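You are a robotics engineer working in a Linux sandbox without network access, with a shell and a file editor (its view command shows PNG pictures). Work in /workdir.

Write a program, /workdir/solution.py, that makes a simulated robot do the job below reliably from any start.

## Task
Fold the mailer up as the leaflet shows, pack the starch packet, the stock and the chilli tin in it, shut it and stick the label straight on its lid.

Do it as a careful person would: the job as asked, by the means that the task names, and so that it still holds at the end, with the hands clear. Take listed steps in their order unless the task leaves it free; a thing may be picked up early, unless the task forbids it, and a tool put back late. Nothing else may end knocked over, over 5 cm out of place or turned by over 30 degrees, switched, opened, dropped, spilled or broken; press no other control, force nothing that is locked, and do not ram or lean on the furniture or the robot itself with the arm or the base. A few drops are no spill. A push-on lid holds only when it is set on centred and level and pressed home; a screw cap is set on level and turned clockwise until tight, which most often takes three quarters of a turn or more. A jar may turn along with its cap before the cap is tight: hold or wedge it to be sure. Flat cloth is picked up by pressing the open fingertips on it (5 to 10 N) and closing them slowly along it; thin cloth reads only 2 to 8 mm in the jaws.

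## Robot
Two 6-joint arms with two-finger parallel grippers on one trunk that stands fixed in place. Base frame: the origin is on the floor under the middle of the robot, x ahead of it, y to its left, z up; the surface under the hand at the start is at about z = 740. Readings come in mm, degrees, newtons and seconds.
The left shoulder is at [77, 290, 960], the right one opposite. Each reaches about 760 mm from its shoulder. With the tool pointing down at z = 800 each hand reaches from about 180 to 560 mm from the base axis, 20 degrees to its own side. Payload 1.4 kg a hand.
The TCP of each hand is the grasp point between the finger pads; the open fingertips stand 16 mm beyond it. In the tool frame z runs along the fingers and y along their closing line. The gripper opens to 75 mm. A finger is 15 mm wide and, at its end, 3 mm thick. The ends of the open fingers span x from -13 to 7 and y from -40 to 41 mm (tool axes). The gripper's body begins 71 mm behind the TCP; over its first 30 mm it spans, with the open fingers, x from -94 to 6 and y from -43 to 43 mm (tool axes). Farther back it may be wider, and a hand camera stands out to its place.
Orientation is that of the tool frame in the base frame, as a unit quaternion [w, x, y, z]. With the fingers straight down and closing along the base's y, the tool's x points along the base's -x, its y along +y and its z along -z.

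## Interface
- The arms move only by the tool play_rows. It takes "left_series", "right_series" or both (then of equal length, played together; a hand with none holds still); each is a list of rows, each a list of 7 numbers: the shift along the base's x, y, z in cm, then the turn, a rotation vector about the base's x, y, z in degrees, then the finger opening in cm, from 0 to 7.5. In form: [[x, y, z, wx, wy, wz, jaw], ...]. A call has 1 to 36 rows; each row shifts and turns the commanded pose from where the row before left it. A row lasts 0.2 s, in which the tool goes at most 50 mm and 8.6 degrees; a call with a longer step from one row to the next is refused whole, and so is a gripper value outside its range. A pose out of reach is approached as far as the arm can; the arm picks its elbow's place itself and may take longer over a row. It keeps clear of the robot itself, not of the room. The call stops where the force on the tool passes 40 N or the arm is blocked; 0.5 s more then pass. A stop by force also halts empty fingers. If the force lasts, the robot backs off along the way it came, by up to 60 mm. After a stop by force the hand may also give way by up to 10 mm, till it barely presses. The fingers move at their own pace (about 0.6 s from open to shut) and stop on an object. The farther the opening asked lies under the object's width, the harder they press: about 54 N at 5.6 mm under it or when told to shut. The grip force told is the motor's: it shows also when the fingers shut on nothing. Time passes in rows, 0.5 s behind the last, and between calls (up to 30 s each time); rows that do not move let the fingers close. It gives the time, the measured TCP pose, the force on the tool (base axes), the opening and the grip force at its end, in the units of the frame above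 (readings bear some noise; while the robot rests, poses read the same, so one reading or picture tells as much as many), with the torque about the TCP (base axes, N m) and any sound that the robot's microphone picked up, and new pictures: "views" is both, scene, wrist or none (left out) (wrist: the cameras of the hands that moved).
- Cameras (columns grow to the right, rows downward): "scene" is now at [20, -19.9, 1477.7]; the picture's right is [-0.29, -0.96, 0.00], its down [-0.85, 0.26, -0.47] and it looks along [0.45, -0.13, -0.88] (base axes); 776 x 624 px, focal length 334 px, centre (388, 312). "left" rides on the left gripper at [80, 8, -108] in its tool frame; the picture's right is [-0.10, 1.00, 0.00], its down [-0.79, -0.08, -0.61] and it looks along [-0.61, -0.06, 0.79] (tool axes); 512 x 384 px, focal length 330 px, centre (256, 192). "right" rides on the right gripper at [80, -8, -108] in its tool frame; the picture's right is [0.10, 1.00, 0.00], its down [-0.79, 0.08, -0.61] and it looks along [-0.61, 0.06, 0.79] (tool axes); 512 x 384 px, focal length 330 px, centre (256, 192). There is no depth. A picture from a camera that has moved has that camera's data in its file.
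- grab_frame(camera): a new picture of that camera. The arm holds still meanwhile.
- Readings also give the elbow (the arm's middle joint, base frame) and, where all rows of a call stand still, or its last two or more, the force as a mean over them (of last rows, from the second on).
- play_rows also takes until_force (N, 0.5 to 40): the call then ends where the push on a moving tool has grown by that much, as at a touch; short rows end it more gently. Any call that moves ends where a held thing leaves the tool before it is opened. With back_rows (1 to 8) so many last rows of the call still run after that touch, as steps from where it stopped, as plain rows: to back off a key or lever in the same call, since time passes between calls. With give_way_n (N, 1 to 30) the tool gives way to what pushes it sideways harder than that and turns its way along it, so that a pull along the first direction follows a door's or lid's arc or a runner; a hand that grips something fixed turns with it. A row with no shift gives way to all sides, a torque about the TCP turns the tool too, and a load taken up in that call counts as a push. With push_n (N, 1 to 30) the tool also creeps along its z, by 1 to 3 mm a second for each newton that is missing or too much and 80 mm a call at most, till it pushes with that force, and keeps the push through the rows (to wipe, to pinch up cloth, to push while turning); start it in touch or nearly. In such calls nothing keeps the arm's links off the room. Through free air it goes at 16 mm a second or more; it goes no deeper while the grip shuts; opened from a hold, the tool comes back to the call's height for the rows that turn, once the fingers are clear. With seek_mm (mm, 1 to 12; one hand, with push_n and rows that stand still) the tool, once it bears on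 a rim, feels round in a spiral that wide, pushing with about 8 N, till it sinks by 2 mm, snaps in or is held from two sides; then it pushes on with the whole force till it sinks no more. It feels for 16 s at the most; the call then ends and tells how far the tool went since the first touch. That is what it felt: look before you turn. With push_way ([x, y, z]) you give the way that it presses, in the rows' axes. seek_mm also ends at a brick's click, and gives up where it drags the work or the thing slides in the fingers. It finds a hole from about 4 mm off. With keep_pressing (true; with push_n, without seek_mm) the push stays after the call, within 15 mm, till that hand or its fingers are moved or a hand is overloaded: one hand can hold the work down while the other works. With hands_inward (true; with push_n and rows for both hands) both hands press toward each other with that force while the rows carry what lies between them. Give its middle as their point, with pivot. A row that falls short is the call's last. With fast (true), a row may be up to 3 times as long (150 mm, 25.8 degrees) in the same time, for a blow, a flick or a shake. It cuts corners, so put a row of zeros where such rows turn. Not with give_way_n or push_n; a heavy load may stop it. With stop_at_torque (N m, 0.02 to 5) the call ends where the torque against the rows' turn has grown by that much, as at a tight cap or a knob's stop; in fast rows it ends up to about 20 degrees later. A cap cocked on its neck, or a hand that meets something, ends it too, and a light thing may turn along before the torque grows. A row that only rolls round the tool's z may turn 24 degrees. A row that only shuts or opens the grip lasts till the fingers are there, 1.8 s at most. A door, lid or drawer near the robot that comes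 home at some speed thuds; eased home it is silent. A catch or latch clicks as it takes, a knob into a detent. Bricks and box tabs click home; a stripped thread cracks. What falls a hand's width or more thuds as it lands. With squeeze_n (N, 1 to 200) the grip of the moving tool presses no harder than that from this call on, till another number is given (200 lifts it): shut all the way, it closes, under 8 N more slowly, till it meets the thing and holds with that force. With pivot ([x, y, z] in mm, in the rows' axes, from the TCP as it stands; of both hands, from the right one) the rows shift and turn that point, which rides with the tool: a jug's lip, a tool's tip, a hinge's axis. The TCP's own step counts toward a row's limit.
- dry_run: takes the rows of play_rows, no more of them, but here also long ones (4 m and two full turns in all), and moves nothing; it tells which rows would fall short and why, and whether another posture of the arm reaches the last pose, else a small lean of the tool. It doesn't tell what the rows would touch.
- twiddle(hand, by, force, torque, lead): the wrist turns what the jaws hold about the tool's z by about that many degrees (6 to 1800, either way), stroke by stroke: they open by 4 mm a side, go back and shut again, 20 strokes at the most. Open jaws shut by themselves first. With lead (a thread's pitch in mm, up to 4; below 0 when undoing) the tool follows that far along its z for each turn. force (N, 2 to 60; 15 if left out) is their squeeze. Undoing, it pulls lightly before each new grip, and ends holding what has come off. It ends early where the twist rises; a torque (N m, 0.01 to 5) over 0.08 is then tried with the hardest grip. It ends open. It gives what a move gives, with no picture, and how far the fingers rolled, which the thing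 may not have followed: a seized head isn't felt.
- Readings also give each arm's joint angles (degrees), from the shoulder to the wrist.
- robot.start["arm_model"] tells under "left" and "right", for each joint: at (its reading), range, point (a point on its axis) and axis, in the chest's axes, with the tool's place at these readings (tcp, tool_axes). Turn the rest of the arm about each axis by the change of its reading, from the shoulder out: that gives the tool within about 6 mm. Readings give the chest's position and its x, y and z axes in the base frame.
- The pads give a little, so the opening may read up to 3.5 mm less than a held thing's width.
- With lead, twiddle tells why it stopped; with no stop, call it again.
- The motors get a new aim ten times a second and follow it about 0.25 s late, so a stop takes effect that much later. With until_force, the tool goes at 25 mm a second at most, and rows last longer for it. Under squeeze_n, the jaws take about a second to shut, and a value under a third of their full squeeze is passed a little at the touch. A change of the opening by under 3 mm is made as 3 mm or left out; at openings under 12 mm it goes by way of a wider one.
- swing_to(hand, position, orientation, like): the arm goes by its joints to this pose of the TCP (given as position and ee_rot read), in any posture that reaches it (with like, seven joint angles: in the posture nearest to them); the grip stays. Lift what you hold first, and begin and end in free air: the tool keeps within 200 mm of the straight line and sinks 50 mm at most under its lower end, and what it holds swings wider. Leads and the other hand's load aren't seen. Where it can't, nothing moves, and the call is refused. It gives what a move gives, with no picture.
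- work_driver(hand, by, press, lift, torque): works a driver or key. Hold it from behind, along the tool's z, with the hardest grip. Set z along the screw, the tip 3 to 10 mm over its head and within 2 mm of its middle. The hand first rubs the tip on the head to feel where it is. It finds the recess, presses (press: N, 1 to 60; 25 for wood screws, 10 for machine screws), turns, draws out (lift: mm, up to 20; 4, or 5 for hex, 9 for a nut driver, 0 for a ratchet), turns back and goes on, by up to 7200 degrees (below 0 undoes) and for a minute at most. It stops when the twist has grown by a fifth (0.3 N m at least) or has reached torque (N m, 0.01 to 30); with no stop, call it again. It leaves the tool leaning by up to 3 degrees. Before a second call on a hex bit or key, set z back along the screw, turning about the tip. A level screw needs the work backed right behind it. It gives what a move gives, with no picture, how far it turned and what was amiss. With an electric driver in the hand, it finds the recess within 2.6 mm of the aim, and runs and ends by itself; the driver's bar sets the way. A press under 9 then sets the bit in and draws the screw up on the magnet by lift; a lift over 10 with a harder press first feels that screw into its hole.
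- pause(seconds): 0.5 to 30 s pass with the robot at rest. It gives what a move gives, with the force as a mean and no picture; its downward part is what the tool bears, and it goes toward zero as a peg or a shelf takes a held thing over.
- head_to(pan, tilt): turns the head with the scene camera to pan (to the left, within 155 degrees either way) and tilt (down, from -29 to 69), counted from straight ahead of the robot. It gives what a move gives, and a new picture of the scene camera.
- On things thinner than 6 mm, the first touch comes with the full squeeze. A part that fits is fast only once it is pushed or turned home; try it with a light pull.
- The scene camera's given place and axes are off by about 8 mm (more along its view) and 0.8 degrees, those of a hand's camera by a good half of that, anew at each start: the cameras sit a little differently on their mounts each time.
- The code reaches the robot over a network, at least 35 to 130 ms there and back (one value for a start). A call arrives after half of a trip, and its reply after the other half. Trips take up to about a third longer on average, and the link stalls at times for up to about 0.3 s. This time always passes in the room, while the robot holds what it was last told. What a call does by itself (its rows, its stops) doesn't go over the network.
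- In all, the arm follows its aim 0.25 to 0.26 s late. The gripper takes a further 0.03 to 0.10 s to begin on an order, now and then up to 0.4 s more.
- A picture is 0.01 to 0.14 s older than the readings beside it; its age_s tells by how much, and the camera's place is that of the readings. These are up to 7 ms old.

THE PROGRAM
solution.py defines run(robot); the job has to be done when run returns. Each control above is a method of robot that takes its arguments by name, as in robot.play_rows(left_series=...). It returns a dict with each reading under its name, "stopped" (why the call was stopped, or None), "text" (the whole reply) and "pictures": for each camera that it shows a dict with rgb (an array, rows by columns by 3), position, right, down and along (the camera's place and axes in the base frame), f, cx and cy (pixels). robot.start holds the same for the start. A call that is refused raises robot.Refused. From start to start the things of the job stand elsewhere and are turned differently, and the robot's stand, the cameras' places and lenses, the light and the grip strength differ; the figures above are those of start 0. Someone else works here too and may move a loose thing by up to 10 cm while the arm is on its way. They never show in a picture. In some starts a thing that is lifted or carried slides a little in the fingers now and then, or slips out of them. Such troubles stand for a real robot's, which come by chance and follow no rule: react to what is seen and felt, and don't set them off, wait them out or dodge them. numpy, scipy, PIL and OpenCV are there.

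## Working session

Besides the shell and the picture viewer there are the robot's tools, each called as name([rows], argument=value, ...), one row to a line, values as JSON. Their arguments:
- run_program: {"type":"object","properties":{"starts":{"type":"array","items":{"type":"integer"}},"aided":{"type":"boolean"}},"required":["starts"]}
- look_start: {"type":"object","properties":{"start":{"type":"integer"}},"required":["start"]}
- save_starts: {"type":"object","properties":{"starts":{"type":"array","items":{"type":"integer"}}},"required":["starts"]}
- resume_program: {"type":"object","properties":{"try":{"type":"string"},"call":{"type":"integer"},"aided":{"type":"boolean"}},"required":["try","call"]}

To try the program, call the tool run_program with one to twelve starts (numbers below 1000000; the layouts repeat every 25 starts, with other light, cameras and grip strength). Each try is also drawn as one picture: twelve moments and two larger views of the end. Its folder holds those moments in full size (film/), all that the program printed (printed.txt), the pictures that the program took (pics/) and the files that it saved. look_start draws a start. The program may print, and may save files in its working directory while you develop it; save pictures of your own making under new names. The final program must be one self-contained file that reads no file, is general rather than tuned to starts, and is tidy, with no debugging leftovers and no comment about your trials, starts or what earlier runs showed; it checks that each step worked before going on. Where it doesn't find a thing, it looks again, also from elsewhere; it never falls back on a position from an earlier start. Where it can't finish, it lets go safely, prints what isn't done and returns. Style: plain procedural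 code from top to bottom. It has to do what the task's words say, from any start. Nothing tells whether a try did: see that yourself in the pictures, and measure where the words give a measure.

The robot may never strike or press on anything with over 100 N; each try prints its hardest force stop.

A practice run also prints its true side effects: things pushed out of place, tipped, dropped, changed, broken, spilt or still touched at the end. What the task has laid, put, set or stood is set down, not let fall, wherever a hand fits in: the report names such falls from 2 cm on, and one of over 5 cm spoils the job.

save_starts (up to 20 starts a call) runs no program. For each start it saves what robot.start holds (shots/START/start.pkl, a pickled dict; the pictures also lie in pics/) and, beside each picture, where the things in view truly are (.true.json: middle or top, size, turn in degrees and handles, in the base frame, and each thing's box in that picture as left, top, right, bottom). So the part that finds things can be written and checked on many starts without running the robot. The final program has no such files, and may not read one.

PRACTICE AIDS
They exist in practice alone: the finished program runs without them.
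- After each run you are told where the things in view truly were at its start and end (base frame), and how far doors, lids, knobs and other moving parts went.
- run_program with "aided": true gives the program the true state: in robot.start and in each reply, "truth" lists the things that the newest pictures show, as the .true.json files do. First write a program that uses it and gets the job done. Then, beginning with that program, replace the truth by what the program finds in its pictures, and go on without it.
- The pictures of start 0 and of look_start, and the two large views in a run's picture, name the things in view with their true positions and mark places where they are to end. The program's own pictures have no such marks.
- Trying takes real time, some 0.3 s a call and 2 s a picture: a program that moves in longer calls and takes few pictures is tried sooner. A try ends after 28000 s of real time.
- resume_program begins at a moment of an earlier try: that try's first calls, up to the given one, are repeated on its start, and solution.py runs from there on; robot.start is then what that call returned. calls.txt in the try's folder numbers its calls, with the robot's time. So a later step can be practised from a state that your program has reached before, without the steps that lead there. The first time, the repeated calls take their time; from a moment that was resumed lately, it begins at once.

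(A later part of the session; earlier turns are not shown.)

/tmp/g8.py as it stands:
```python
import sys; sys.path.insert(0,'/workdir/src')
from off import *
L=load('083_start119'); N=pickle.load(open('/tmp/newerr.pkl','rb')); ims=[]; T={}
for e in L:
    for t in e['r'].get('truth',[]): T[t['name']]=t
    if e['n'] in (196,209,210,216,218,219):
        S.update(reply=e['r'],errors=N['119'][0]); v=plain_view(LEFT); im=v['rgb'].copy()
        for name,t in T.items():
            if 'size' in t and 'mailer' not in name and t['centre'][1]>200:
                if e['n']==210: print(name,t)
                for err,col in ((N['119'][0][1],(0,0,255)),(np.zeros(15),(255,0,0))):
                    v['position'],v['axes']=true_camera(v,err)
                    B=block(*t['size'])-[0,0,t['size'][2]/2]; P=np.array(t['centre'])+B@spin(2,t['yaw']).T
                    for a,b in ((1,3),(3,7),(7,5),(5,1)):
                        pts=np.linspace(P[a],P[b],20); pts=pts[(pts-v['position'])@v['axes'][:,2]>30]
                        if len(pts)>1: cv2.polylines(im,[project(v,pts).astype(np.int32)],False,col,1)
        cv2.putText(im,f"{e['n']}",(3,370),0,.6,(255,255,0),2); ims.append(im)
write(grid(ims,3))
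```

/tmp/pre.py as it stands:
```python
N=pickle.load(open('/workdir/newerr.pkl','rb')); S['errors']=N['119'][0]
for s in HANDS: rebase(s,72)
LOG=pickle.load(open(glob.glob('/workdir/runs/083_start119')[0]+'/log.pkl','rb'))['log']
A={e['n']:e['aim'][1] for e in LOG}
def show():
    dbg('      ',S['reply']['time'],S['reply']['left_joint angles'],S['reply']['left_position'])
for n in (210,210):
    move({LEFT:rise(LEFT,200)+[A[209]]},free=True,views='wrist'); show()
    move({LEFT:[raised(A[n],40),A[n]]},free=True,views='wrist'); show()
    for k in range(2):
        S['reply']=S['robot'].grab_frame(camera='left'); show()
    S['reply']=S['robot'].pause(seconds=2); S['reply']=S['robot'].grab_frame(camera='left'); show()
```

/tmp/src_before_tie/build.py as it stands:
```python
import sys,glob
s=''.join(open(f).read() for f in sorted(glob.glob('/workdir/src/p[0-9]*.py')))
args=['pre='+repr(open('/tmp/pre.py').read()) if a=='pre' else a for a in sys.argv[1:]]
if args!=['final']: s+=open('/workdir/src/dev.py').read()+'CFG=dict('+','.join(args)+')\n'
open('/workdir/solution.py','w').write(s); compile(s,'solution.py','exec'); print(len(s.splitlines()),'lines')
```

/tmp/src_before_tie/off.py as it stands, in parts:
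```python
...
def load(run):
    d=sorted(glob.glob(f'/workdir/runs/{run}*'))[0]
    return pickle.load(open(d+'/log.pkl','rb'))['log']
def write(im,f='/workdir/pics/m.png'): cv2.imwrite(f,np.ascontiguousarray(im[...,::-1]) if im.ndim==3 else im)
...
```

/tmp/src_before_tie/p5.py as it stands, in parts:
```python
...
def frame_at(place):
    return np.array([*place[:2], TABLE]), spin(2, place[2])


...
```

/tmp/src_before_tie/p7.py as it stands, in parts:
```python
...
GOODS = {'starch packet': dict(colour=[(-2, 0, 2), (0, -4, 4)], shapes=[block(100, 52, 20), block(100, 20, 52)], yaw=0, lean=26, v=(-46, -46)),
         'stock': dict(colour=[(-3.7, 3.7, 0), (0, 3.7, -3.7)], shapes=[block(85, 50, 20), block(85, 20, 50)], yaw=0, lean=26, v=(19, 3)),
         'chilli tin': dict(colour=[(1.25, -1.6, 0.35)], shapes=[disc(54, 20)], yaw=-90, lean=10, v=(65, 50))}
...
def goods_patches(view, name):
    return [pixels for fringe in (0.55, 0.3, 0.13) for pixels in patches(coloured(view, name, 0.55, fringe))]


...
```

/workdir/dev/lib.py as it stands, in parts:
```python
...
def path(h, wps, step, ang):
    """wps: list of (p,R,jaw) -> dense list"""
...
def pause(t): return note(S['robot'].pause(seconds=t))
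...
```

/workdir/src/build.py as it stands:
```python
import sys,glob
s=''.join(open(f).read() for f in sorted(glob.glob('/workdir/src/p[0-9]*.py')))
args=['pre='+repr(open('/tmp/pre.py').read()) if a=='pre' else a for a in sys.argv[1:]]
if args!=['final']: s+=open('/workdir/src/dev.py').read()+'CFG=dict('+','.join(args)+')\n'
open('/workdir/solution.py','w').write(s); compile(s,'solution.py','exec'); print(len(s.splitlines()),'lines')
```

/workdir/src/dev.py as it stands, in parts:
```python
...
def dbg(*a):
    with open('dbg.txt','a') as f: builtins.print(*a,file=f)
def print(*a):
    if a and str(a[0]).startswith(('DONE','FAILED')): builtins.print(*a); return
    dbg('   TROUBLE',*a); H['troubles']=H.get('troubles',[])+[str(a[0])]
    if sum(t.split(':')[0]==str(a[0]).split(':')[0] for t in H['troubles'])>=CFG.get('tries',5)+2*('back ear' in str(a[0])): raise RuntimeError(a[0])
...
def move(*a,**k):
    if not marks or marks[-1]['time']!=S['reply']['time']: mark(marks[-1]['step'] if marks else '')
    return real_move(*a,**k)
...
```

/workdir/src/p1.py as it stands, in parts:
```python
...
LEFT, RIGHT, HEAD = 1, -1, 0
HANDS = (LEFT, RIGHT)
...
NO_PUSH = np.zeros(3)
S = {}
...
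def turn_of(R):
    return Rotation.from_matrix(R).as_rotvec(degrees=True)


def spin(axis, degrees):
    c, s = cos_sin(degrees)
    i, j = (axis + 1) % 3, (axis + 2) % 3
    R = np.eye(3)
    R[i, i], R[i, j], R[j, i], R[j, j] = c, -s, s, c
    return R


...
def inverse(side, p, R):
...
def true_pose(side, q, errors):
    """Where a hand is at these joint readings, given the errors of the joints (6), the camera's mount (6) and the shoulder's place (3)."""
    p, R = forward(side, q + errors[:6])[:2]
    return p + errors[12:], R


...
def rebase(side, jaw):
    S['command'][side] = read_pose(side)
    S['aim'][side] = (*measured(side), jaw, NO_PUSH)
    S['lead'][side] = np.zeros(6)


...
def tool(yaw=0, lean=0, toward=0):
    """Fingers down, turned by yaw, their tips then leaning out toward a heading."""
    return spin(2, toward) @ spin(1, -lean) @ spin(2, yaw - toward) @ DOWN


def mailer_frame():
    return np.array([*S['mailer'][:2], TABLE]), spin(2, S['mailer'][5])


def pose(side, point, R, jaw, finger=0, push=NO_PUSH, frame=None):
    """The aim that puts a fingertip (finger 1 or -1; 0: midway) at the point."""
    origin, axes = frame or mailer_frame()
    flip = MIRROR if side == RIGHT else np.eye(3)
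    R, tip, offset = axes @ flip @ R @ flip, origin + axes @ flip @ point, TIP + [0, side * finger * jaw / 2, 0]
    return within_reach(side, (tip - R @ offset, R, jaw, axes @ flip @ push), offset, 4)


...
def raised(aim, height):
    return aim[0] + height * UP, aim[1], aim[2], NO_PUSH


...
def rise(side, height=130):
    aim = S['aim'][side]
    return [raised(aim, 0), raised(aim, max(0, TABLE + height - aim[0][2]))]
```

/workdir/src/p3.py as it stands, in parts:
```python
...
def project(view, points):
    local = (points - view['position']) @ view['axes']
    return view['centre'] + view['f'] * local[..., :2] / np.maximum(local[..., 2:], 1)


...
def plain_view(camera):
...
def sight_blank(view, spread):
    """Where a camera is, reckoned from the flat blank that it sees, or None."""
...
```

run_program(starts=[119], aided=true)

```text
start 119: the program ran to its end; ended at 8 s after 4 calls; force stops 0; side effects: none; picture: runs/090_start119/film.png
truly, at the start (base frame, mm): mailer middle [397.0, 27.0, 741.0], turned -59.0 degrees; starch packet middle [446.0, 482.0, 754.0], turned -75.0 degrees; mailer inside top [400.0, 29.0, 743.0], turned -59.0 degrees; stock middle [533.0, 501.0, 754.0], turned -75.0 degrees; chilli tin middle [357.0, 463.0, 754.0], turned -78.0 degrees; label middle [409.0, -362.0, 815.0], turned -101.0 degrees; mailer front wall middle [313.0, -23.0, 741.0], turned to 0.0 degrees (shut 90.0, open 0.0); mailer left front ear middle [243.0, 95.0, 741.0], turned to -0.0 degrees (shut 90.0, open 0.0); mailer right front ear middle [384.0, -141.0, 741.0], turned to -0.0 degrees (shut 90.0, open 0.0); mailer left outer wall middle [320.0, 156.0, 741.0], turned to -0.0 degrees (shut 90.0, open 0.0); mailer left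 wall top middle [300.0, 190.0, 741.0], turned to 0.0 degrees (shut 90.0, open 0.0); mailer right outer wall middle [474.0, -102.0, 741.0], turned to 0.0 degrees (shut 90.0, open 0.0); mailer back wall middle [481.0, 77.0, 741.0], turned to -0.0 degrees (shut 90.0, open 0.0); mailer left inner wall middle [279.0, 224.0, 741.0], turned to 0.0 degrees (shut 90.0, open 0.0); mailer right wall top middle [494.0, -136.0, 741.0], turned to 0.0 degrees (shut 90.0, open 0.0); mailer left back ear middle [409.0, 195.0, 741.0], turned to 0.0 degrees (shut 90.0, open 0.0)
truly, at the end (base frame, mm): mailer middle [397.0, 27.0, 741.0], turned -59.0 degrees; starch packet middle [446.0, 482.0, 754.0], turned -75.0 degrees; mailer inside top [400.0, 29.0, 743.0], turned -59.0 degrees; stock middle [533.0, 501.0, 754.0], turned -75.0 degrees; chilli tin middle [357.0, 463.0, 754.0], turned -78.0 degrees; label middle [409.0, -362.0, 815.0], turned -101.0 degrees; white goods tray middle [443.0, 481.0, 747.0], turned -78.0 degrees; mailer left lid wing middle [498.0, 238.0, 741.0], turned to 0.0 degrees (shut 90.0, open 0.0); mailer front wall middle [313.0, -23.0, 741.0], turned to 0.0 degrees (shut 90.0, open 0.0); mailer tuck flap middle [644.0, 174.0, 741.0], turned to -0.0 degrees (shut 90.0, open 0.0); mailer left front ear middle [243.0, 95.0, 741.0], turned to -0.0 degrees (shut 90.0, open 0.0); mailer left back ear middle [409.0, 195.0, 741.0], turned to 0.0 degrees (shut 90.0, open 0.0); mailer right front ear middle [384.0, -141.0, 741.0], turned to -0.0 degrees (shut 90.0, open 0.0); mailer left outer wall middle [320.0, 156.0, 741.0], turned to -0.0 degrees (shut 90.0, open 0.0); mailer lid middle [564.0, 126.0, 741.0], turned to -0.0 degrees (shut 90.0, open 0.0);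 mailer left wall top middle [300.0, 190.0, 741.0], turned to 0.0 degrees (shut 90.0, open 0.0)
truly, parts that move: mailer front wall turns from 90 (shut) to 0 (open) degrees: 0 at the start, 0 to 0 on the way, 0 at the end; mailer left front ear turns from 90 (shut) to 0 (open) degrees: -0 at the start, -0 to -0 on the way, -0 at the end; mailer right front ear turns from 90 (shut) to 0 (open) degrees: -0 at the start, -0 to -0 on the way, -0 at the end; mailer left outer wall turns from 90 (shut) to 0 (open) degrees: -0 at the start, -0 to -0 on the way, -0 at the end; mailer left wall top turns from 90 (shut) to 0 (open) degrees: 0 at the start, 0 to 0 on the way, 0 at the end; mailer right outer wall turns from 90 (shut) to 0 (open) degrees: 0 at the start, 0 to 0 on the way, 0 at the end; mailer back wall turns from 90 (shut) to 0 (open) degrees: -0 at the start, -0 to -0 on the way, -0 at the end; mailer left inner wall turns from 90 (shut) to 0 (open) degrees: 0 at the start, 0 to 0 on the way, 0 at the end
FAILED pre: KeyError('time')
```

```bash
cd /workdir && python3 - <<'E'
s=open('/tmp/pre.py').read()
s=s.replace("S['reply']=S['robot'].grab_frame(camera='left'); show()\n    S","still(); show()\n    S").replace("S['reply']=S['robot'].grab_frame(camera='left'); show()","still(); show()")
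s=s.replace("def show():","def still(): S['reply']=S['robot'].play_rows(left_series=[[0]*6+[7.2]],views='wrist')\ndef show():")
open('/tmp/pre.py','w').write(s)
E
python3 src/build.py pre "first='end'"
```

```text
1825 lines
```

run_program(starts=[119], aided=true)

```text
start 119: the program ran to its end; ended at 25 s after 12 calls; force stops 0; side effects: none; picture: runs/091_start119/film.png
truly, at the start (base frame, mm): mailer middle [397.0, 27.0, 741.0], turned -59.0 degrees; starch packet middle [446.0, 482.0, 754.0], turned -75.0 degrees; mailer inside top [400.0, 29.0, 743.0], turned -59.0 degrees; stock middle [533.0, 501.0, 754.0], turned -75.0 degrees; chilli tin middle [357.0, 463.0, 754.0], turned -78.0 degrees; label middle [409.0, -362.0, 815.0], turned -101.0 degrees; mailer front wall middle [313.0, -23.0, 741.0], turned to 0.0 degrees (shut 90.0, open 0.0); mailer left front ear middle [243.0, 95.0, 741.0], turned to -0.0 degrees (shut 90.0, open 0.0); mailer right front ear middle [384.0, -141.0, 741.0], turned to -0.0 degrees (shut 90.0, open 0.0); mailer left outer wall middle [320.0, 156.0, 741.0], turned to -0.0 degrees (shut 90.0, open 0.0); mailer left wall top middle [300.0, 190.0, 741.0], turned to 0.0 degrees (shut 90.0, open 0.0); mailer right outer wall middle [474.0, -102.0, 741.0], turned to 0.0 degrees (shut 90.0, open 0.0); mailer back wall middle [481.0, 77.0, 741.0], turned to -0.0 degrees (shut 90.0, open 0.0); mailer left inner wall middle [279.0, 224.0, 741.0], turned to 0.0 degrees (shut 90.0, open 0.0); mailer right wall top middle [494.0, -136.0, 741.0], turned to 0.0 degrees (shut 90.0, open 0.0); mailer left back ear middle [409.0, 195.0, 741.0], turned to 0.0 degrees (shut 90.0, open 0.0)
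truly, at the end (base frame, mm): mailer middle [397.0, 27.0, 741.0], turned -59.0 degrees; starch packet middle [446.0, 482.0, 754.0], turned -75.0 degrees; mailer inside top [400.0, 29.0, 743.0], turned -59.0 degrees; stock middle [533.0, 501.0, 754.0], turned -75.0 degrees; chilli tin middle [357.0, 463.0, 754.0], turned -78.0 degrees; label middle [409.0, -362.0, 815.0], turned -101.0 degrees; white goods tray middle [443.0, 481.0, 747.0], turned -78.0 degrees; mailer left lid wing middle [498.0, 238.0, 741.0], turned to 0.0 degrees (shut 90.0, open 0.0); mailer front wall middle [313.0, -23.0, 741.0], turned to 0.0 degrees (shut 90.0, open 0.0); mailer left back ear middle [409.0, 195.0, 741.0], turned to 0.0 degrees (shut 90.0, open 0.0); mailer tuck flap middle [644.0, 174.0, 741.0], turned to -0.0 degrees (shut 90.0, open 0.0); mailer left front ear middle [243.0, 95.0, 741.0], turned to -0.0 degrees (shut 90.0, open 0.0); mailer right front ear middle [384.0, -141.0, 741.0], turned to -0.0 degrees (shut 90.0, open 0.0); mailer lid middle [564.0, 126.0, 741.0], turned to -0.0 degrees (shut 90.0, open 0.0); mailer left outer wall middle [320.0, 156.0, 741.0], turned to -0.0 degrees (shut 90.0, open 0.0); mailer left wall top middle [300.0, 190.0, 741.0], turned to 0.0 degrees (shut 90.0, open 0.0)
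truly, parts that move: mailer front wall turns from 90 (shut) to 0 (open) degrees: 0 at the start, 0 to 0 on the way, 0 at the end; mailer left front ear turns from 90 (shut) to 0 (open) degrees: -0 at the start, -0 to -0 on the way, -0 at the end; mailer right front ear turns from 90 (shut) to 0 (open) degrees: -0 at the start, -0 to -0 on the way, -0 at the end; mailer left outer wall turns from 90 (shut) to 0 (open) degrees: -0 at the start, -0 to -0 on the way, -0 at the end; mailer left wall top turns from 90 (shut) to 0 (open) degrees: 0 at the start, 0 to 0 on the way, 0 at the end; mailer right outer wall turns from 90 (shut) to 0 (open) degrees: 0 at the start, 0 to 0 on the way, 0 at the end; mailer back wall turns from 90 (shut) to 0 (open) degrees: -0 at the start, -0 to -0 on the way, -0 at the end; mailer left inner wall turns from 90 (shut) to 0 (open) degrees: 0 at the start, 0 to 0 on the way, 0 at the end
DONE
```

```bash
cd /workdir && cat runs/091_start119/dbg.txt | cut -c1-150 | grep -v '^#'; sed -e "s/083_start119/091_start119/; s/in (196,209,210,216,218,219)/in (2,3,4,5,7,8,9,10,11,12) and 'left' in e['r']['pictures']/; s/grid(ims,3)/cv2.resize(grid(ims,4),None,fx=.7,fy=.7)/" /tmp/g8.py > /tmp/g9.py; python3 /tmp/g9.py
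```

```text
=== pre
       2.1 [-21.2, -1.9, 0.0, 102.5, 83.9, 88.6, -24.0] [245.1, 386.4, 1000.7]
       6.3 [-11.7, 72.1, 0.0, 27.4, 82.4, 113.4, 91.2] [559.7, 429.5, 816.3]
       7.1 [-11.6, 72.0, 0.0, 27.0, 81.9, 113.4, 91.2] [564.0, 429.9, 818.7]
       7.9 [-11.6, 72.0, 0.0, 27.0, 81.8, 113.4, 91.2] [564.2, 429.9, 818.6]
       11.3 [-11.6, 72.0, 0.0, 27.5, 81.8, 113.4, 91.2] [562.5, 429.3, 816.7]
   >> left hand out of reach, approached as far as the arm can row 20 (row 20: joint 4 at its end (1 is at the shoulder); short by 5.0 mm and 2.0 degr
       15.9 [-22.6, 1.7, 0.0, 96.8, 87.4, 86.5, -22.8] [254.9, 388.2, 1011.4]
       20.1 [-11.1, 74.1, 0.0, 24.7, 86.0, 115.1, 90.0] [549.8, 428.0, 811.8]
       20.9 [-11.1, 74.0, 0.0, 24.2, 86.2, 115.1, 90.0] [550.6, 428.0, 814.6]
       21.7 [-11.1, 74.0, 0.0, 24.3, 85.5, 115.1, 90.0] [553.1, 428.5, 813.7]
       25.1 [-11.1, 74.0, 0.0, 24.8, 85.4, 115.1, 90.0] [551.7, 428.3, 812.1]
RESULT DONE
```

View /workdir/pics/m.png

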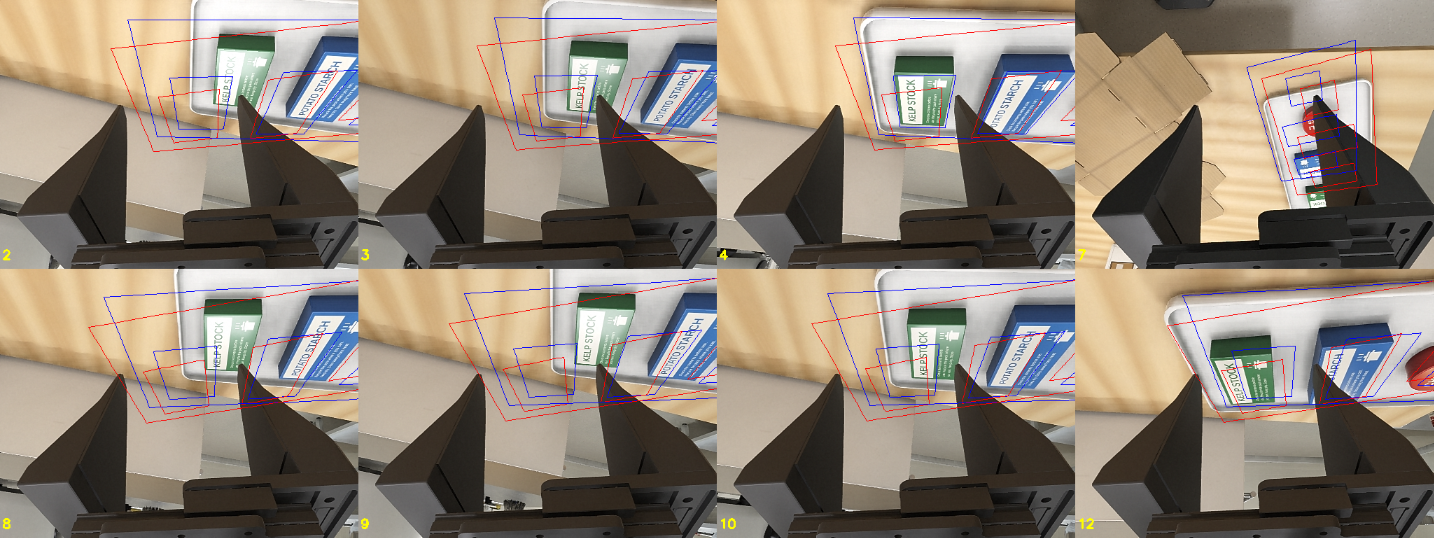

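```bash
cd /workdir && cat > /tmp/g10.py <<'E'
import sys; sys.path.insert(0,'/workdir/src')
from off import *
N=pickle.load(open('/tmp/newerr.pkl','rb')); W=pickle.load(open('/workdir/runs/083_start119/log.pkl','rb'))['S']['warm']
for run,rng in (('091_start119',range(1,13)),('083_start119',range(195,222))):
  for e in load(run):
    if e['n'] in rng and 'left' in e['r']['pictures']:
        S.update(reply=e['r'],errors=N['119'][0],warm=W); v=plain_view(LEFT); P=goods_patches(v,'stock')
        if not P: continue
        px=max(P,key=cv2.contourArea); c=project(v,np.array([533,501,744.])+GOODS['stock']['shapes'][0]@spin(2,-75).T)
        print(e['n'],e['r']['pictures']['left']['age_s'],'dx',np.array([px[:,0].min()-c[:,0].min(),px[:,0].max()-c[:,0].max()]),'dy',np.array([px[:,1].min()-c[:,1].min(),px[:,1].max()-c[:,1].max()]),e['r']['left_joint angles'],e['r']['left_wrist_force'],e['r']['left_ft_torque'])
E
python3 /tmp/g10.py; cat runs/091_start119/pics/*002*left*.json | cut -c1-900; ls runs/091_start119/pics | head
```

```text
1 0.034 dx [  1.1 -30.1] dy [ 5.3 -3. ] [-21.2, -1.9, 0.0, 102.5, 83.9, 88.6, -24.0] [-0.4, 1.2, 0.3] [0.04, 0.0, 0.02]
2 0.042 dx [61.2 59.6] dy [-34.7 -30.1] [-11.7, 72.1, 0.0, 27.4, 82.4, 113.4, 91.2] [8.8, 0.3, -1.3] [-0.04, 0.04, 0.02]
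3 0.039 dx [45.2 43.8] dy [-23.2 -21.6] [-11.6, 72.0, 0.0, 27.0, 81.9, 113.4, 91.2] [7.5, 1.9, 0.1] [-0.08, 0.05, -0.02]
4 0.027 dx [-0.2 -3.6] dy [-2.2 -2.7] [-11.6, 72.0, 0.0, 27.0, 81.8, 113.4, 91.2] [7.4, 1.8, -0.7] [-0.02, 0.08, -0.02]
6 0.053 dx [-24.8 -27.4] dy [9.7 6.6] [-11.6, 72.0, 0.0, 27.5, 81.8, 113.4, 91.2] [7.4, 0.0, -1.0] [-0.09, 0.03, 0.02]
7 0.049 dx [ 17.5 -18.3] dy [56.4 48.5] [-22.6, 1.7, 0.0, 96.8, 87.4, 86.5, -22.8] [-0.8, -1.2, -1.2] [0.02, 0.0, 0.03]
8 0.057 dx [70.7 64.1] dy [-40.8 -40.7] [-11.1, 74.1, 0.0, 24.7, 86.0, 115.1, 90.0] [7.4, 1.0, -1.3] [-0.03, 0.04, -0.03]
9 0.044 dx [86.1 83. ] dy [-45.2 -42.4] [-11.1, 74.0, 0.0, 24.2, 86.2, 115.1, 90.0] [6.4, 1.5, -0.5] [-0.05, 0.07, -0.03]
10 0.032 dx [43.8 38.4] dy [-24.1 -25.8] [-11.1, 74.0, 0.0, 24.3, 85.5, 115.1, 90.0] [6.7, 0.6, -0.9] [0.02, 0.04, -0.03]
12 0.035 dx [-31.8 -29.5] dy [12.7  8.1] [-11.1, 74.0, 0.0, 24.8, 85.4, 115.1, 90.0] [5.3, 0.9, -1.2] [-0.07, 0.05, -0.01]
195 0.034 dx [ 2.1 -8.6] dy [ 0.2 -3.2] [-25.6, -5.0, 0.0, 105.5, 84.3, 88.4, -25.3] [-2.1, -2.3, -2.7] [0.01, -0.05, 0.05]
196 0.057 dx [4.3 3.3] dy [-4.1 -3.3] [-34.1, 45.1, 0.0, 74.2, 68.5, 62.8, -99.7] [2.6, 1.9, 2.1] [0.01, 0.07, 0.0]
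197 0.028 dx [  2.1 -56.5] dy [ 1.3 -3.7] [-30.8, 53.7, 0.0, 72.0, 67.3, 64.1, -110.7] [-0.4, 1.3, 1.2] [-0.03, 0.0, 0.0]
207 0.045 dx [  0.7 -77.6] dy [ 2.9 -0.2] [8.4, 9.1, 0.0, 105.1, 68.0, 79.2, 10.3] [-3.8, -0.2, -1.3] [0.07, -0.07, 0.05]
209 0.036 dx [ 1.5 -9.4] dy [-0.5 -3.2] [-25.8, -4.5, 0.0, 105.0, 84.3, 88.5, -25.7] [-1.3, -1.8, -2.6] [-0.04, -0.01, 0.06]
210 0.025 dx [72.  64.7] dy [-23.3 -34.6] [-14.2, 69.5, 0.0, 29.3, 85.4, 114.4, 91.0] [-0.4, -0.2, 1.1] [-0.07, 0.08, -0.03]
211 0.031 dx [ 1.5 -7.9] dy [-0.3 -2.2] [-26.5, -3.9, 0.0, 104.0, 84.9, 87.8, -25.8] [3.3, -0.8, 1.2] [0.01, -0.01, 0.05]
212 0.053 dx [61.4 54.8] dy [-24.9 -25.3] [-14.2, 68.8, 0.0, 30.6, 84.0, 114.2, 90.4] [2.7, 1.4, 1.6] [-0.09, 0.08, -0.01]
213 0.056 dx [ 0.7 -9. ] dy [ 1.  -2.8] [-26.5, -4.4, 0.0, 105.0, 84.7, 87.8, -26.0] [0.9, -1.4, -1.1] [0.08, 0.0, 0.02]
214 0.042 dx [81.7 78.2] dy [-27.1 -40.3] [-14.4, 73.6, 0.0, 22.6, 88.5, 114.6, 90.8] [5.3, 2.4, -0.9] [-0.04, 0.03, 0.04]
215 0.044 dx [ 3.4 -9.9] dy [6.7 3.2] [-26.4, -3.1, 0.0, 102.4, 86.6, 87.2, -25.6] [-0.1, -0.7, -1.1] [0.04, -0.01, 0.02]
216 0.045 dx [52.5 28.8] dy [ 34.8 -27.2] [-14.9, 62.0, 0.0, 31.8, 90.1, 113.8, 79.0] [2.4, 1.4, 1.2] [-0.09, 0.06, -0.03]
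217 0.043 dx [70.  48.7] dy [ 27.5 -33.3] [-14.8, 65.3, 0.0, 28.3, 88.7, 113.8, 83.6] [-1.0, -0.3, -0.7] [0.02, 0.02, -0.03]
218 0.03 dx [-15.5 -17.5] dy [-6.   5.3] [-14.4, 64.4, 0.0, 36.2, 79.0, 114.4, 90.3] [-2.4, -0.1, -0.3] [0.0, 0.0, 0.01]
219 0.031 dx [-25.3 -32.2] dy [18.4  9.3] [-16.6, 73.8, 0.0, 32.4, 75.9, 114.7, 84.9] [-4.7, -2.1, 1.2] [-0.02, -0.05, 0.0]
{"position": [578.7, 314.8, 883.9], "right": [-0.9894, -0.1312, 0.0619], "down": [-0.0102, 0.4891, 0.8722], "along": [-0.1447, 0.8624, -0.4852], "f": 329.9, "cx": 256.0, "cy": 192.0, "age_s": 0.042}
000_left.json
000_left.png
000_right.json
000_right.png
000_scene.json
000_scene.png
001_left.json
001_left.png
002_left.json
002_left.png
```

```bash
cd /workdir && cat > /tmp/pre.py <<'E'
N=pickle.load(open('/workdir/newerr.pkl','rb')); S['errors']=N[os.getcwd()[-3:]][0]
for s in HANDS: rebase(s,72)
LOG=pickle.load(open(glob.glob('/workdir/runs/083_start119')[0]+'/log.pkl','rb'))['log']
A={e['n']:e['aim'][1] for e in LOG}
out=[]
for aim in (A[210],A[196]):
    move({LEFT:rise(LEFT,200)+[A[209]]},free=True)
    move({LEFT:[raised(aim,40),aim]},free=True,views='wrist'); out.append(S['reply']); dbg('  ',S['reply']['time'],S['reply']['left_joint angles'])
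    for k in range(10): out.append(S['robot'].r.grab_frame(camera='left'))
    S['reply']=S['robot'].pause(seconds=.5); dbg('  ',S['reply']['time'],S['reply']['left_joint angles'])
pickle.dump([dict(o) for o in out],open('series.pkl','wb'))
E
python3 src/build.py pre "first='end'"
```

```text
1825 lines
```

run_program(starts=[119,112], aided=true)

```text
start 119: the program ran to its end; ended at 18 s after 26 calls; force stops 0; side effects: none; picture: runs/092_start119/film.png
truly, at the start (base frame, mm): mailer middle [397.0, 27.0, 741.0], turned -59.0 degrees; starch packet middle [446.0, 482.0, 754.0], turned -75.0 degrees; mailer inside top [400.0, 29.0, 743.0], turned -59.0 degrees; stock middle [533.0, 501.0, 754.0], turned -75.0 degrees; chilli tin middle [357.0, 463.0, 754.0], turned -78.0 degrees; label middle [409.0, -362.0, 815.0], turned -101.0 degrees; mailer front wall middle [313.0, -23.0, 741.0], turned to 0.0 degrees (shut 90.0, open 0.0); mailer left front ear middle [243.0, 95.0, 741.0], turned to -0.0 degrees (shut 90.0, open 0.0); mailer right front ear middle [384.0, -141.0, 741.0], turned to -0.0 degrees (shut 90.0, open 0.0); mailer left outer wall middle [320.0, 156.0, 741.0], turned to -0.0 degrees (shut 90.0, open 0.0); mailer left wall top middle [300.0, 190.0, 741.0], turned to 0.0 degrees (shut 90.0, open 0.0); mailer right outer wall middle [474.0, -102.0, 741.0], turned to 0.0 degrees (shut 90.0, open 0.0); mailer back wall middle [481.0, 77.0, 741.0], turned to -0.0 degrees (shut 90.0, open 0.0); mailer left inner wall middle [279.0, 224.0, 741.0], turned to 0.0 degrees (shut 90.0, open 0.0); mailer right wall top middle [494.0, -136.0, 741.0], turned to 0.0 degrees (shut 90.0, open 0.0); mailer left back ear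 middle [409.0, 195.0, 741.0], turned to 0.0 degrees (shut 90.0, open 0.0)
truly, at the end (base frame, mm): mailer middle [397.0, 27.0, 741.0], turned -59.0 degrees; starch packet middle [446.0, 482.0, 754.0], turned -75.0 degrees; mailer inside top [400.0, 29.0, 743.0], turned -59.0 degrees; stock middle [533.0, 501.0, 754.0], turned -75.0 degrees; chilli tin middle [357.0, 463.0, 754.0], turned -78.0 degrees; label middle [409.0, -362.0, 815.0], turned -101.0 degrees; white goods tray middle [443.0, 481.0, 747.0], turned -78.0 degrees; mailer front wall middle [313.0, -23.0, 741.0], turned to 0.0 degrees (shut 90.0, open 0.0); mailer left lid wing middle [498.0, 238.0, 741.0], turned to 0.0 degrees (shut 90.0, open 0.0); mailer left front ear middle [243.0, 95.0, 741.0], turned to -0.0 degrees (shut 90.0, open 0.0); mailer right front ear middle [384.0, -141.0, 741.0], turned to -0.0 degrees (shut 90.0, open 0.0); mailer left back ear middle [409.0, 195.0, 741.0], turned to 0.0 degrees (shut 90.0, open 0.0); mailer left outer wall middle [320.0, 156.0, 741.0], turned to -0.0 degrees (shut 90.0, open 0.0); mailer left inner wall middle [279.0, 224.0, 741.0], turned to 0.0 degrees (shut 90.0, open 0.0); mailer left wall top middle [300.0, 190.0, 741.0], turned to 0.0 degrees (shut 90.0, open 0.0); mailer right outer wall middle [474.0, -102.0, 741.0], turned to 0.0 degrees (shut 90.0, open 0.0)
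truly, parts that move: mailer front wall turns from 90 (shut) to 0 (open) degrees: 0 at the start, 0 to 0 on the way, 0 at the end; mailer left front ear turns from 90 (shut) to 0 (open) degrees: -0 at the start, -0 to -0 on the way, -0 at the end; mailer right front ear turns from 90 (shut) to 0 (open) degrees: -0 at the start, -0 to -0 on the way, -0 at the end; mailer left outer wall turns from 90 (shut) to 0 (open) degrees: -0 at the start, -0 to -0 on the way, -0 at the end; mailer left wall top turns from 90 (shut) to 0 (open) degrees: 0 at the start, 0 to 0 on the way, 0 at the end; mailer right outer wall turns from 90 (shut) to 0 (open) degrees: 0 at the start, 0 to 0 on the way, 0 at the end; mailer back wall turns from 90 (shut) to 0 (open) degrees: -0 at the start, -0 to -0 on the way, -0 at the end; mailer left inner wall turns from 90 (shut) to 0 (open) degrees: 0 at the start, 0 to 0 on the way, 0 at the end
DONE

start 112: the program ran to its end; ended at 17 s after 26 calls; force stops 0; side effects: none; picture: runs/092_start112/film.png
truly, at the start (base frame, mm): mailer middle [379.0, 75.0, 741.0], turned -123.0 degrees; starch packet middle [370.0, 480.0, 754.0], turned -69.0 degrees; mailer inside top [382.0, 73.0, 743.0], turned -123.0 degrees; stock middle [455.0, 507.0, 754.0], turned -69.0 degrees; chilli tin middle [284.0, 452.0, 754.0], turned -72.0 degrees; label middle [334.0, -302.0, 815.0], turned -87.0 degrees; label feeder middle [369.0, -301.0, 777.0], turned -87.0 degrees; mailer right lid wing middle [472.0, -139.0, 741.0], turned to 0.0 degrees (shut 90.0, open 0.0); mailer right back ear middle [386.0, -93.0, 741.0], turned to 0.0 degrees (shut 90.0, open 0.0); white goods tray middle [368.0, 479.0, 747.0], turned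 -72.0 degrees; mailer right inner wall middle [255.0, -117.0, 741.0], turned to 0.0 degrees (shut 90.0, open 0.0); mailer right wall top middle [276.0, -84.0, 741.0], turned to 0.0 degrees (shut 90.0, open 0.0); mailer right outer wall middle [298.0, -51.0, 741.0], turned to 0.0 degrees (shut 90.0, open 0.0); mailer lid middle [542.0, -30.0, 741.0], turned to -0.0 degrees (shut 90.0, open 0.0); mailer left front ear middle [372.0, 243.0, 741.0], turned to -0.0 degrees (shut 90.0, open 0.0); mailer tuck flap middle [620.0, -80.0, 741.0], turned to -0.0 degrees (shut 90.0, open 0.0)
truly, at the end (base frame, mm): mailer middle [379.0, 75.0, 741.0], turned -123.0 degrees; starch packet middle [370.0, 480.0, 754.0], turned -69.0 degrees; mailer inside top [382.0, 73.0, 743.0], turned -123.0 degrees; stock middle [455.0, 507.0, 754.0], turned -69.0 degrees; chilli tin middle [284.0, 452.0, 754.0], turned -72.0 degrees; label middle [334.0, -302.0, 815.0], turned -87.0 degrees; label feeder middle [369.0, -301.0, 777.0], turned -87.0 degrees; white goods tray middle [368.0, 479.0, 747.0], turned -72.0 degrees; mailer right lid wing middle [472.0, -139.0, 741.0], turned to 0.0 degrees (shut 90.0, open 0.0); mailer right back ear middle [386.0, -93.0, 741.0], turned to 0.0 degrees (shut 90.0, open 0.0); mailer left inner wall middle [503.0, 268.0, 741.0], turned to 0.0 degrees (shut 90.0, open 0.0); mailer right inner wall middle [255.0, -117.0, 741.0], turned to 0.0 degrees (shut 90.0, open 0.0); mailer left wall top middle [482.0, 235.0, 741.0], turned to 0.0 degrees (shut 90.0, open 0.0); mailer left front ear middle [372.0, 243.0, 741.0], turned to -0.0 degrees (shut 90.0, open 0.0); mailer right wall top middle [276.0, -84.0, 741.0], turned to 0.0 degrees (shut 90.0,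 open 0.0); mailer right outer wall middle [298.0, -51.0, 741.0], turned to 0.0 degrees (shut 90.0, open 0.0)
truly, parts that move: mailer right lid wing turns from 90 (shut) to 0 (open) degrees: 0 at the start, 0 to 0 on the way, 0 at the end; mailer right back ear turns from 90 (shut) to 0 (open) degrees: 0 at the start, 0 to 0 on the way, 0 at the end; mailer right inner wall turns from 90 (shut) to 0 (open) degrees: 0 at the start, 0 to 0 on the way, 0 at the end; mailer right wall top turns from 90 (shut) to 0 (open) degrees: 0 at the start, 0 to 0 on the way, 0 at the end; mailer right outer wall turns from 90 (shut) to 0 (open) degrees: 0 at the start, 0 to 0 on the way, 0 at the end; mailer lid turns from 90 (shut) to 0 (open) degrees: -0 at the start, -0 to -0 on the way, -0 at the end; mailer left front ear turns from 90 (shut) to 0 (open) degrees: -0 at the start, -0 to -0 on the way, -0 at the end; mailer tuck flap turns from 90 (shut) to 0 (open) degrees: -0 at the start, -0 to -0 on the way, -0 at the end
DONE
```

```bash
cd /workdir && cat > /tmp/g11.py <<'E'
import sys; sys.path.insert(0,'/workdir/src')
from off import *
for d in sorted(glob.glob('/workdir/runs/092*')):
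    print(d,[l for l in open(d+'/dbg.txt') if l.startswith('   ')]); O=pickle.load(open(d+'/series.pkl','rb'))
    for i,o in enumerate(O):
        p=o['pictures']['left']; g=cv2.cvtColor(p['rgb'],cv2.COLOR_RGB2GRAY)[:135]
        if i%11==0: g0=g; sift=cv2.SIFT_create(); k0,d0=sift.detectAndCompute(g0,None)
        k,dd=sift.detectAndCompute(g,None); m=cv2.BFMatcher(crossCheck=True).match(d0,dd); sh=np.median([np.subtract(k[x.trainIdx].pt,k0[x.queryIdx].pt) for x in m],0)
        print(i,p['age_s'],np.array(p['position']),sh)
E
python3 /tmp/g11.py; head -30 runs/092_start119/calls.txt | tr '\n' ';'
```

```text
/workdir/runs/092_start112 ['   6.0 [-12.6, 59.4, 0.0, 46.1, 68.2, 113.7, 92.6]\n', '   7.8 [-12.6, 59.4, 0.0, 46.1, 68.3, 113.7, 92.6]\n', '   15.4 [-33.1, 40.6, 0.0, 80.1, 58.9, 62.9, -98.4]\n', '   17.4 [-33.1, 40.6, 0.0, 80.1, 58.9, 62.9, -98.4]\n']
0 0.075 [584.4 324.5 910.4] [0. 0.]
1 0.088 [584.4 324.5 910.2] [-0.7  0.7]
2 0.068 [584.3 324.5 910.2] [-0.8  0.7]
3 0.082 [584.3 324.5 910.1] [-0.8  0.8]
4 0.095 [584.3 324.5 910.1] [-0.8  0.8]
5 0.076 [584.3 324.5 910.1] [-0.9  0.7]
6 0.079 [584.3 324.5 910.1] [-0.8  0.7]
7 0.083 [584.3 324.5 910.1] [-0.8  0.7]
8 0.073 [584.3 324.5 910.1] [-0.8  0.7]
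9 0.063 [584.3 324.5 910.1] [-0.8  0.8]
10 0.077 [584.3 324.5 910.1] [-0.9  0.8]
11 0.093 [401.8 619.4 905.6] [0. 0.]
12 0.084 [401.8 619.3 905.6] [-0.  0.]
13 0.074 [401.8 619.3 905.6] [0. 0.]
14 0.087 [401.8 619.2 905.6] [0. 0.]
15 0.078 [401.8 619.2 905.6] [0. 0.]
16 0.068 [401.8 619.2 905.6] [0.  0.1]
17 0.082 [401.8 619.2 905.6] [0.1 0.1]
18 0.082 [401.8 619.2 905.6] [0.1 0.1]
19 0.095 [401.8 619.2 905.6] [0.1 0.1]
20 0.076 [401.8 619.2 905.6] [0.1 0.1]
21 0.066 [401.8 619.2 905.6] [0.1 0.1]
/workdir/runs/092_start119 ['   6.5 [-11.6, 72.7, 0.0, 25.4, 83.8, 113.7, 91.4]\n', '   8.4 [-11.5, 73.1, 0.0, 24.4, 83.4, 113.7, 91.4]\n', '   >> left hand out of reach, approached as far as the arm can row 20 (row 20: joint 4 at its end (1 is at the shoulder); short by 4.0 mm and 1.0 degrees)\n', '   16.0 [-31.1, 44.4, 0.0, 77.3, 62.9, 61.4, -99.8]\n', '   17.9 [-31.1, 44.4, 0.0, 77.3, 62.9, 61.4, -99.8]\n']
0 0.028 [579.2 315.  885.7] [0. 0.]
1 0.028 [578.7 314.1 883.4] [0.7 0.2]
2 0.041 [578.9 314.4 881.2] [3.3 0.8]
3 0.03 [578.7 314.4 879.2] [6.  1.1]
4 0.044 [578.2 314.2 878.3] [7.4 1. ]
5 0.057 [578.1 314.2 878.4] [ 8.4 -0.2]
6 0.036 [578.6 314.1 880.3] [11.7 -2.2]
7 0.05 [579.5 314.4 884.6] [14.9 -2.2]
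8 0.029 [580.3 314.6 886.9] [18.9 -5.1]
9 0.052 [580.8 314.6 886.8] [20.5 -4.3]
10 0.032 [581.4 314.6 886.5] [19.  -1.3]
11 0.052 [411.9 604.  886.3] [0. 0.]
12 0.046 [411.9 604.  886.3] [ 0. -0.]
13 0.045 [411.9 604.  886.4] [0. 0.]
14 0.025 [411.9 604.  886.4] [0.1 0. ]
15 0.038 [411.9 604.  886.3] [0.1 0. ]
16 0.028 [411.9 604.  886.3] [0.1 0. ]
17 0.041 [411.9 604.  886.3] [0.1 0. ]
18 0.054 [411.9 604.  886.3] [0.1 0. ]
19 0.034 [411.9 604.  886.3] [0.1 0. ]
20 0.037 [411.9 603.9 886.3] [0.1 0. ]
21 0.05 [411.9 603.9 886.3] [0.1 0.1]
1 2.2 s play_rows;2 6.5 s play_rows;3 6.5 s grab_frame;4 6.6 s grab_frame;5 6.7 s grab_frame;6 6.8 s grab_frame;7 6.9 s grab_frame;8 7.0 s grab_frame;9 7.0 s grab_frame;10 7.1 s grab_frame;11 7.2 s grab_frame;12 7.3 s grab_frame;13 8.4 s pause;14 13.0 s play_rows;15 16.0 s play_rows;16 16.0 s grab_frame;17 16.1 s grab_frame;18 16.2 s grab_frame;19 16.3 s grab_frame;20 16.4 s grab_frame;21 16.5 s grab_frame;22 16.5 s grab_frame;23 16.6 s grab_frame;24 16.7 s grab_frame;25 16.8 s grab_frame;26 17.9 s pause;
```

```bash
cd /workdir && cat > /tmp/pre.py <<'E'
N=pickle.load(open('/workdir/newerr.pkl','rb')); S['errors']=N[os.getcwd()[-3:]][0]; S['mailer'][[0,1,5]]=N[os.getcwd()[-3:]][1]
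S['warm']=pickle.load(open('/workdir/runs/083_start'+os.getcwd()[-3:]+'/log.pkl','rb'))['S']['warm']
for s in HANDS: rebase(s,72)
survey_frame=frame_at([0,0,0])
move({RIGHT:[pose(RIGHT,[290,395,250],tool(0,10),75,frame=survey_frame)]})
q=inverse(LEFT,np.array([380,100,950.]),tool(0,10))
def within_reach(side,aim,*a,**k): return aim
for j4 in (76,80,82,84,85,86,87,88,84,80,76,76):
    q[3]=j4; p,R=true_pose(LEFT,q,S['errors'][LEFT])
    move({LEFT:[(p,R,72,NO_PUSH)]},free=True,views='wrist'); v=plain_view(LEFT); s=sight_blank(v,np.repeat([15,4],3))
    dbg('   J4',j4,S['reply']['left_joint angles'][4],s and turn_of(mailer_frame()[1]@s['axes']@v['axes'].T))
E
python3 src/build.py pre "first='end'"
```

```text
1825 lines
```

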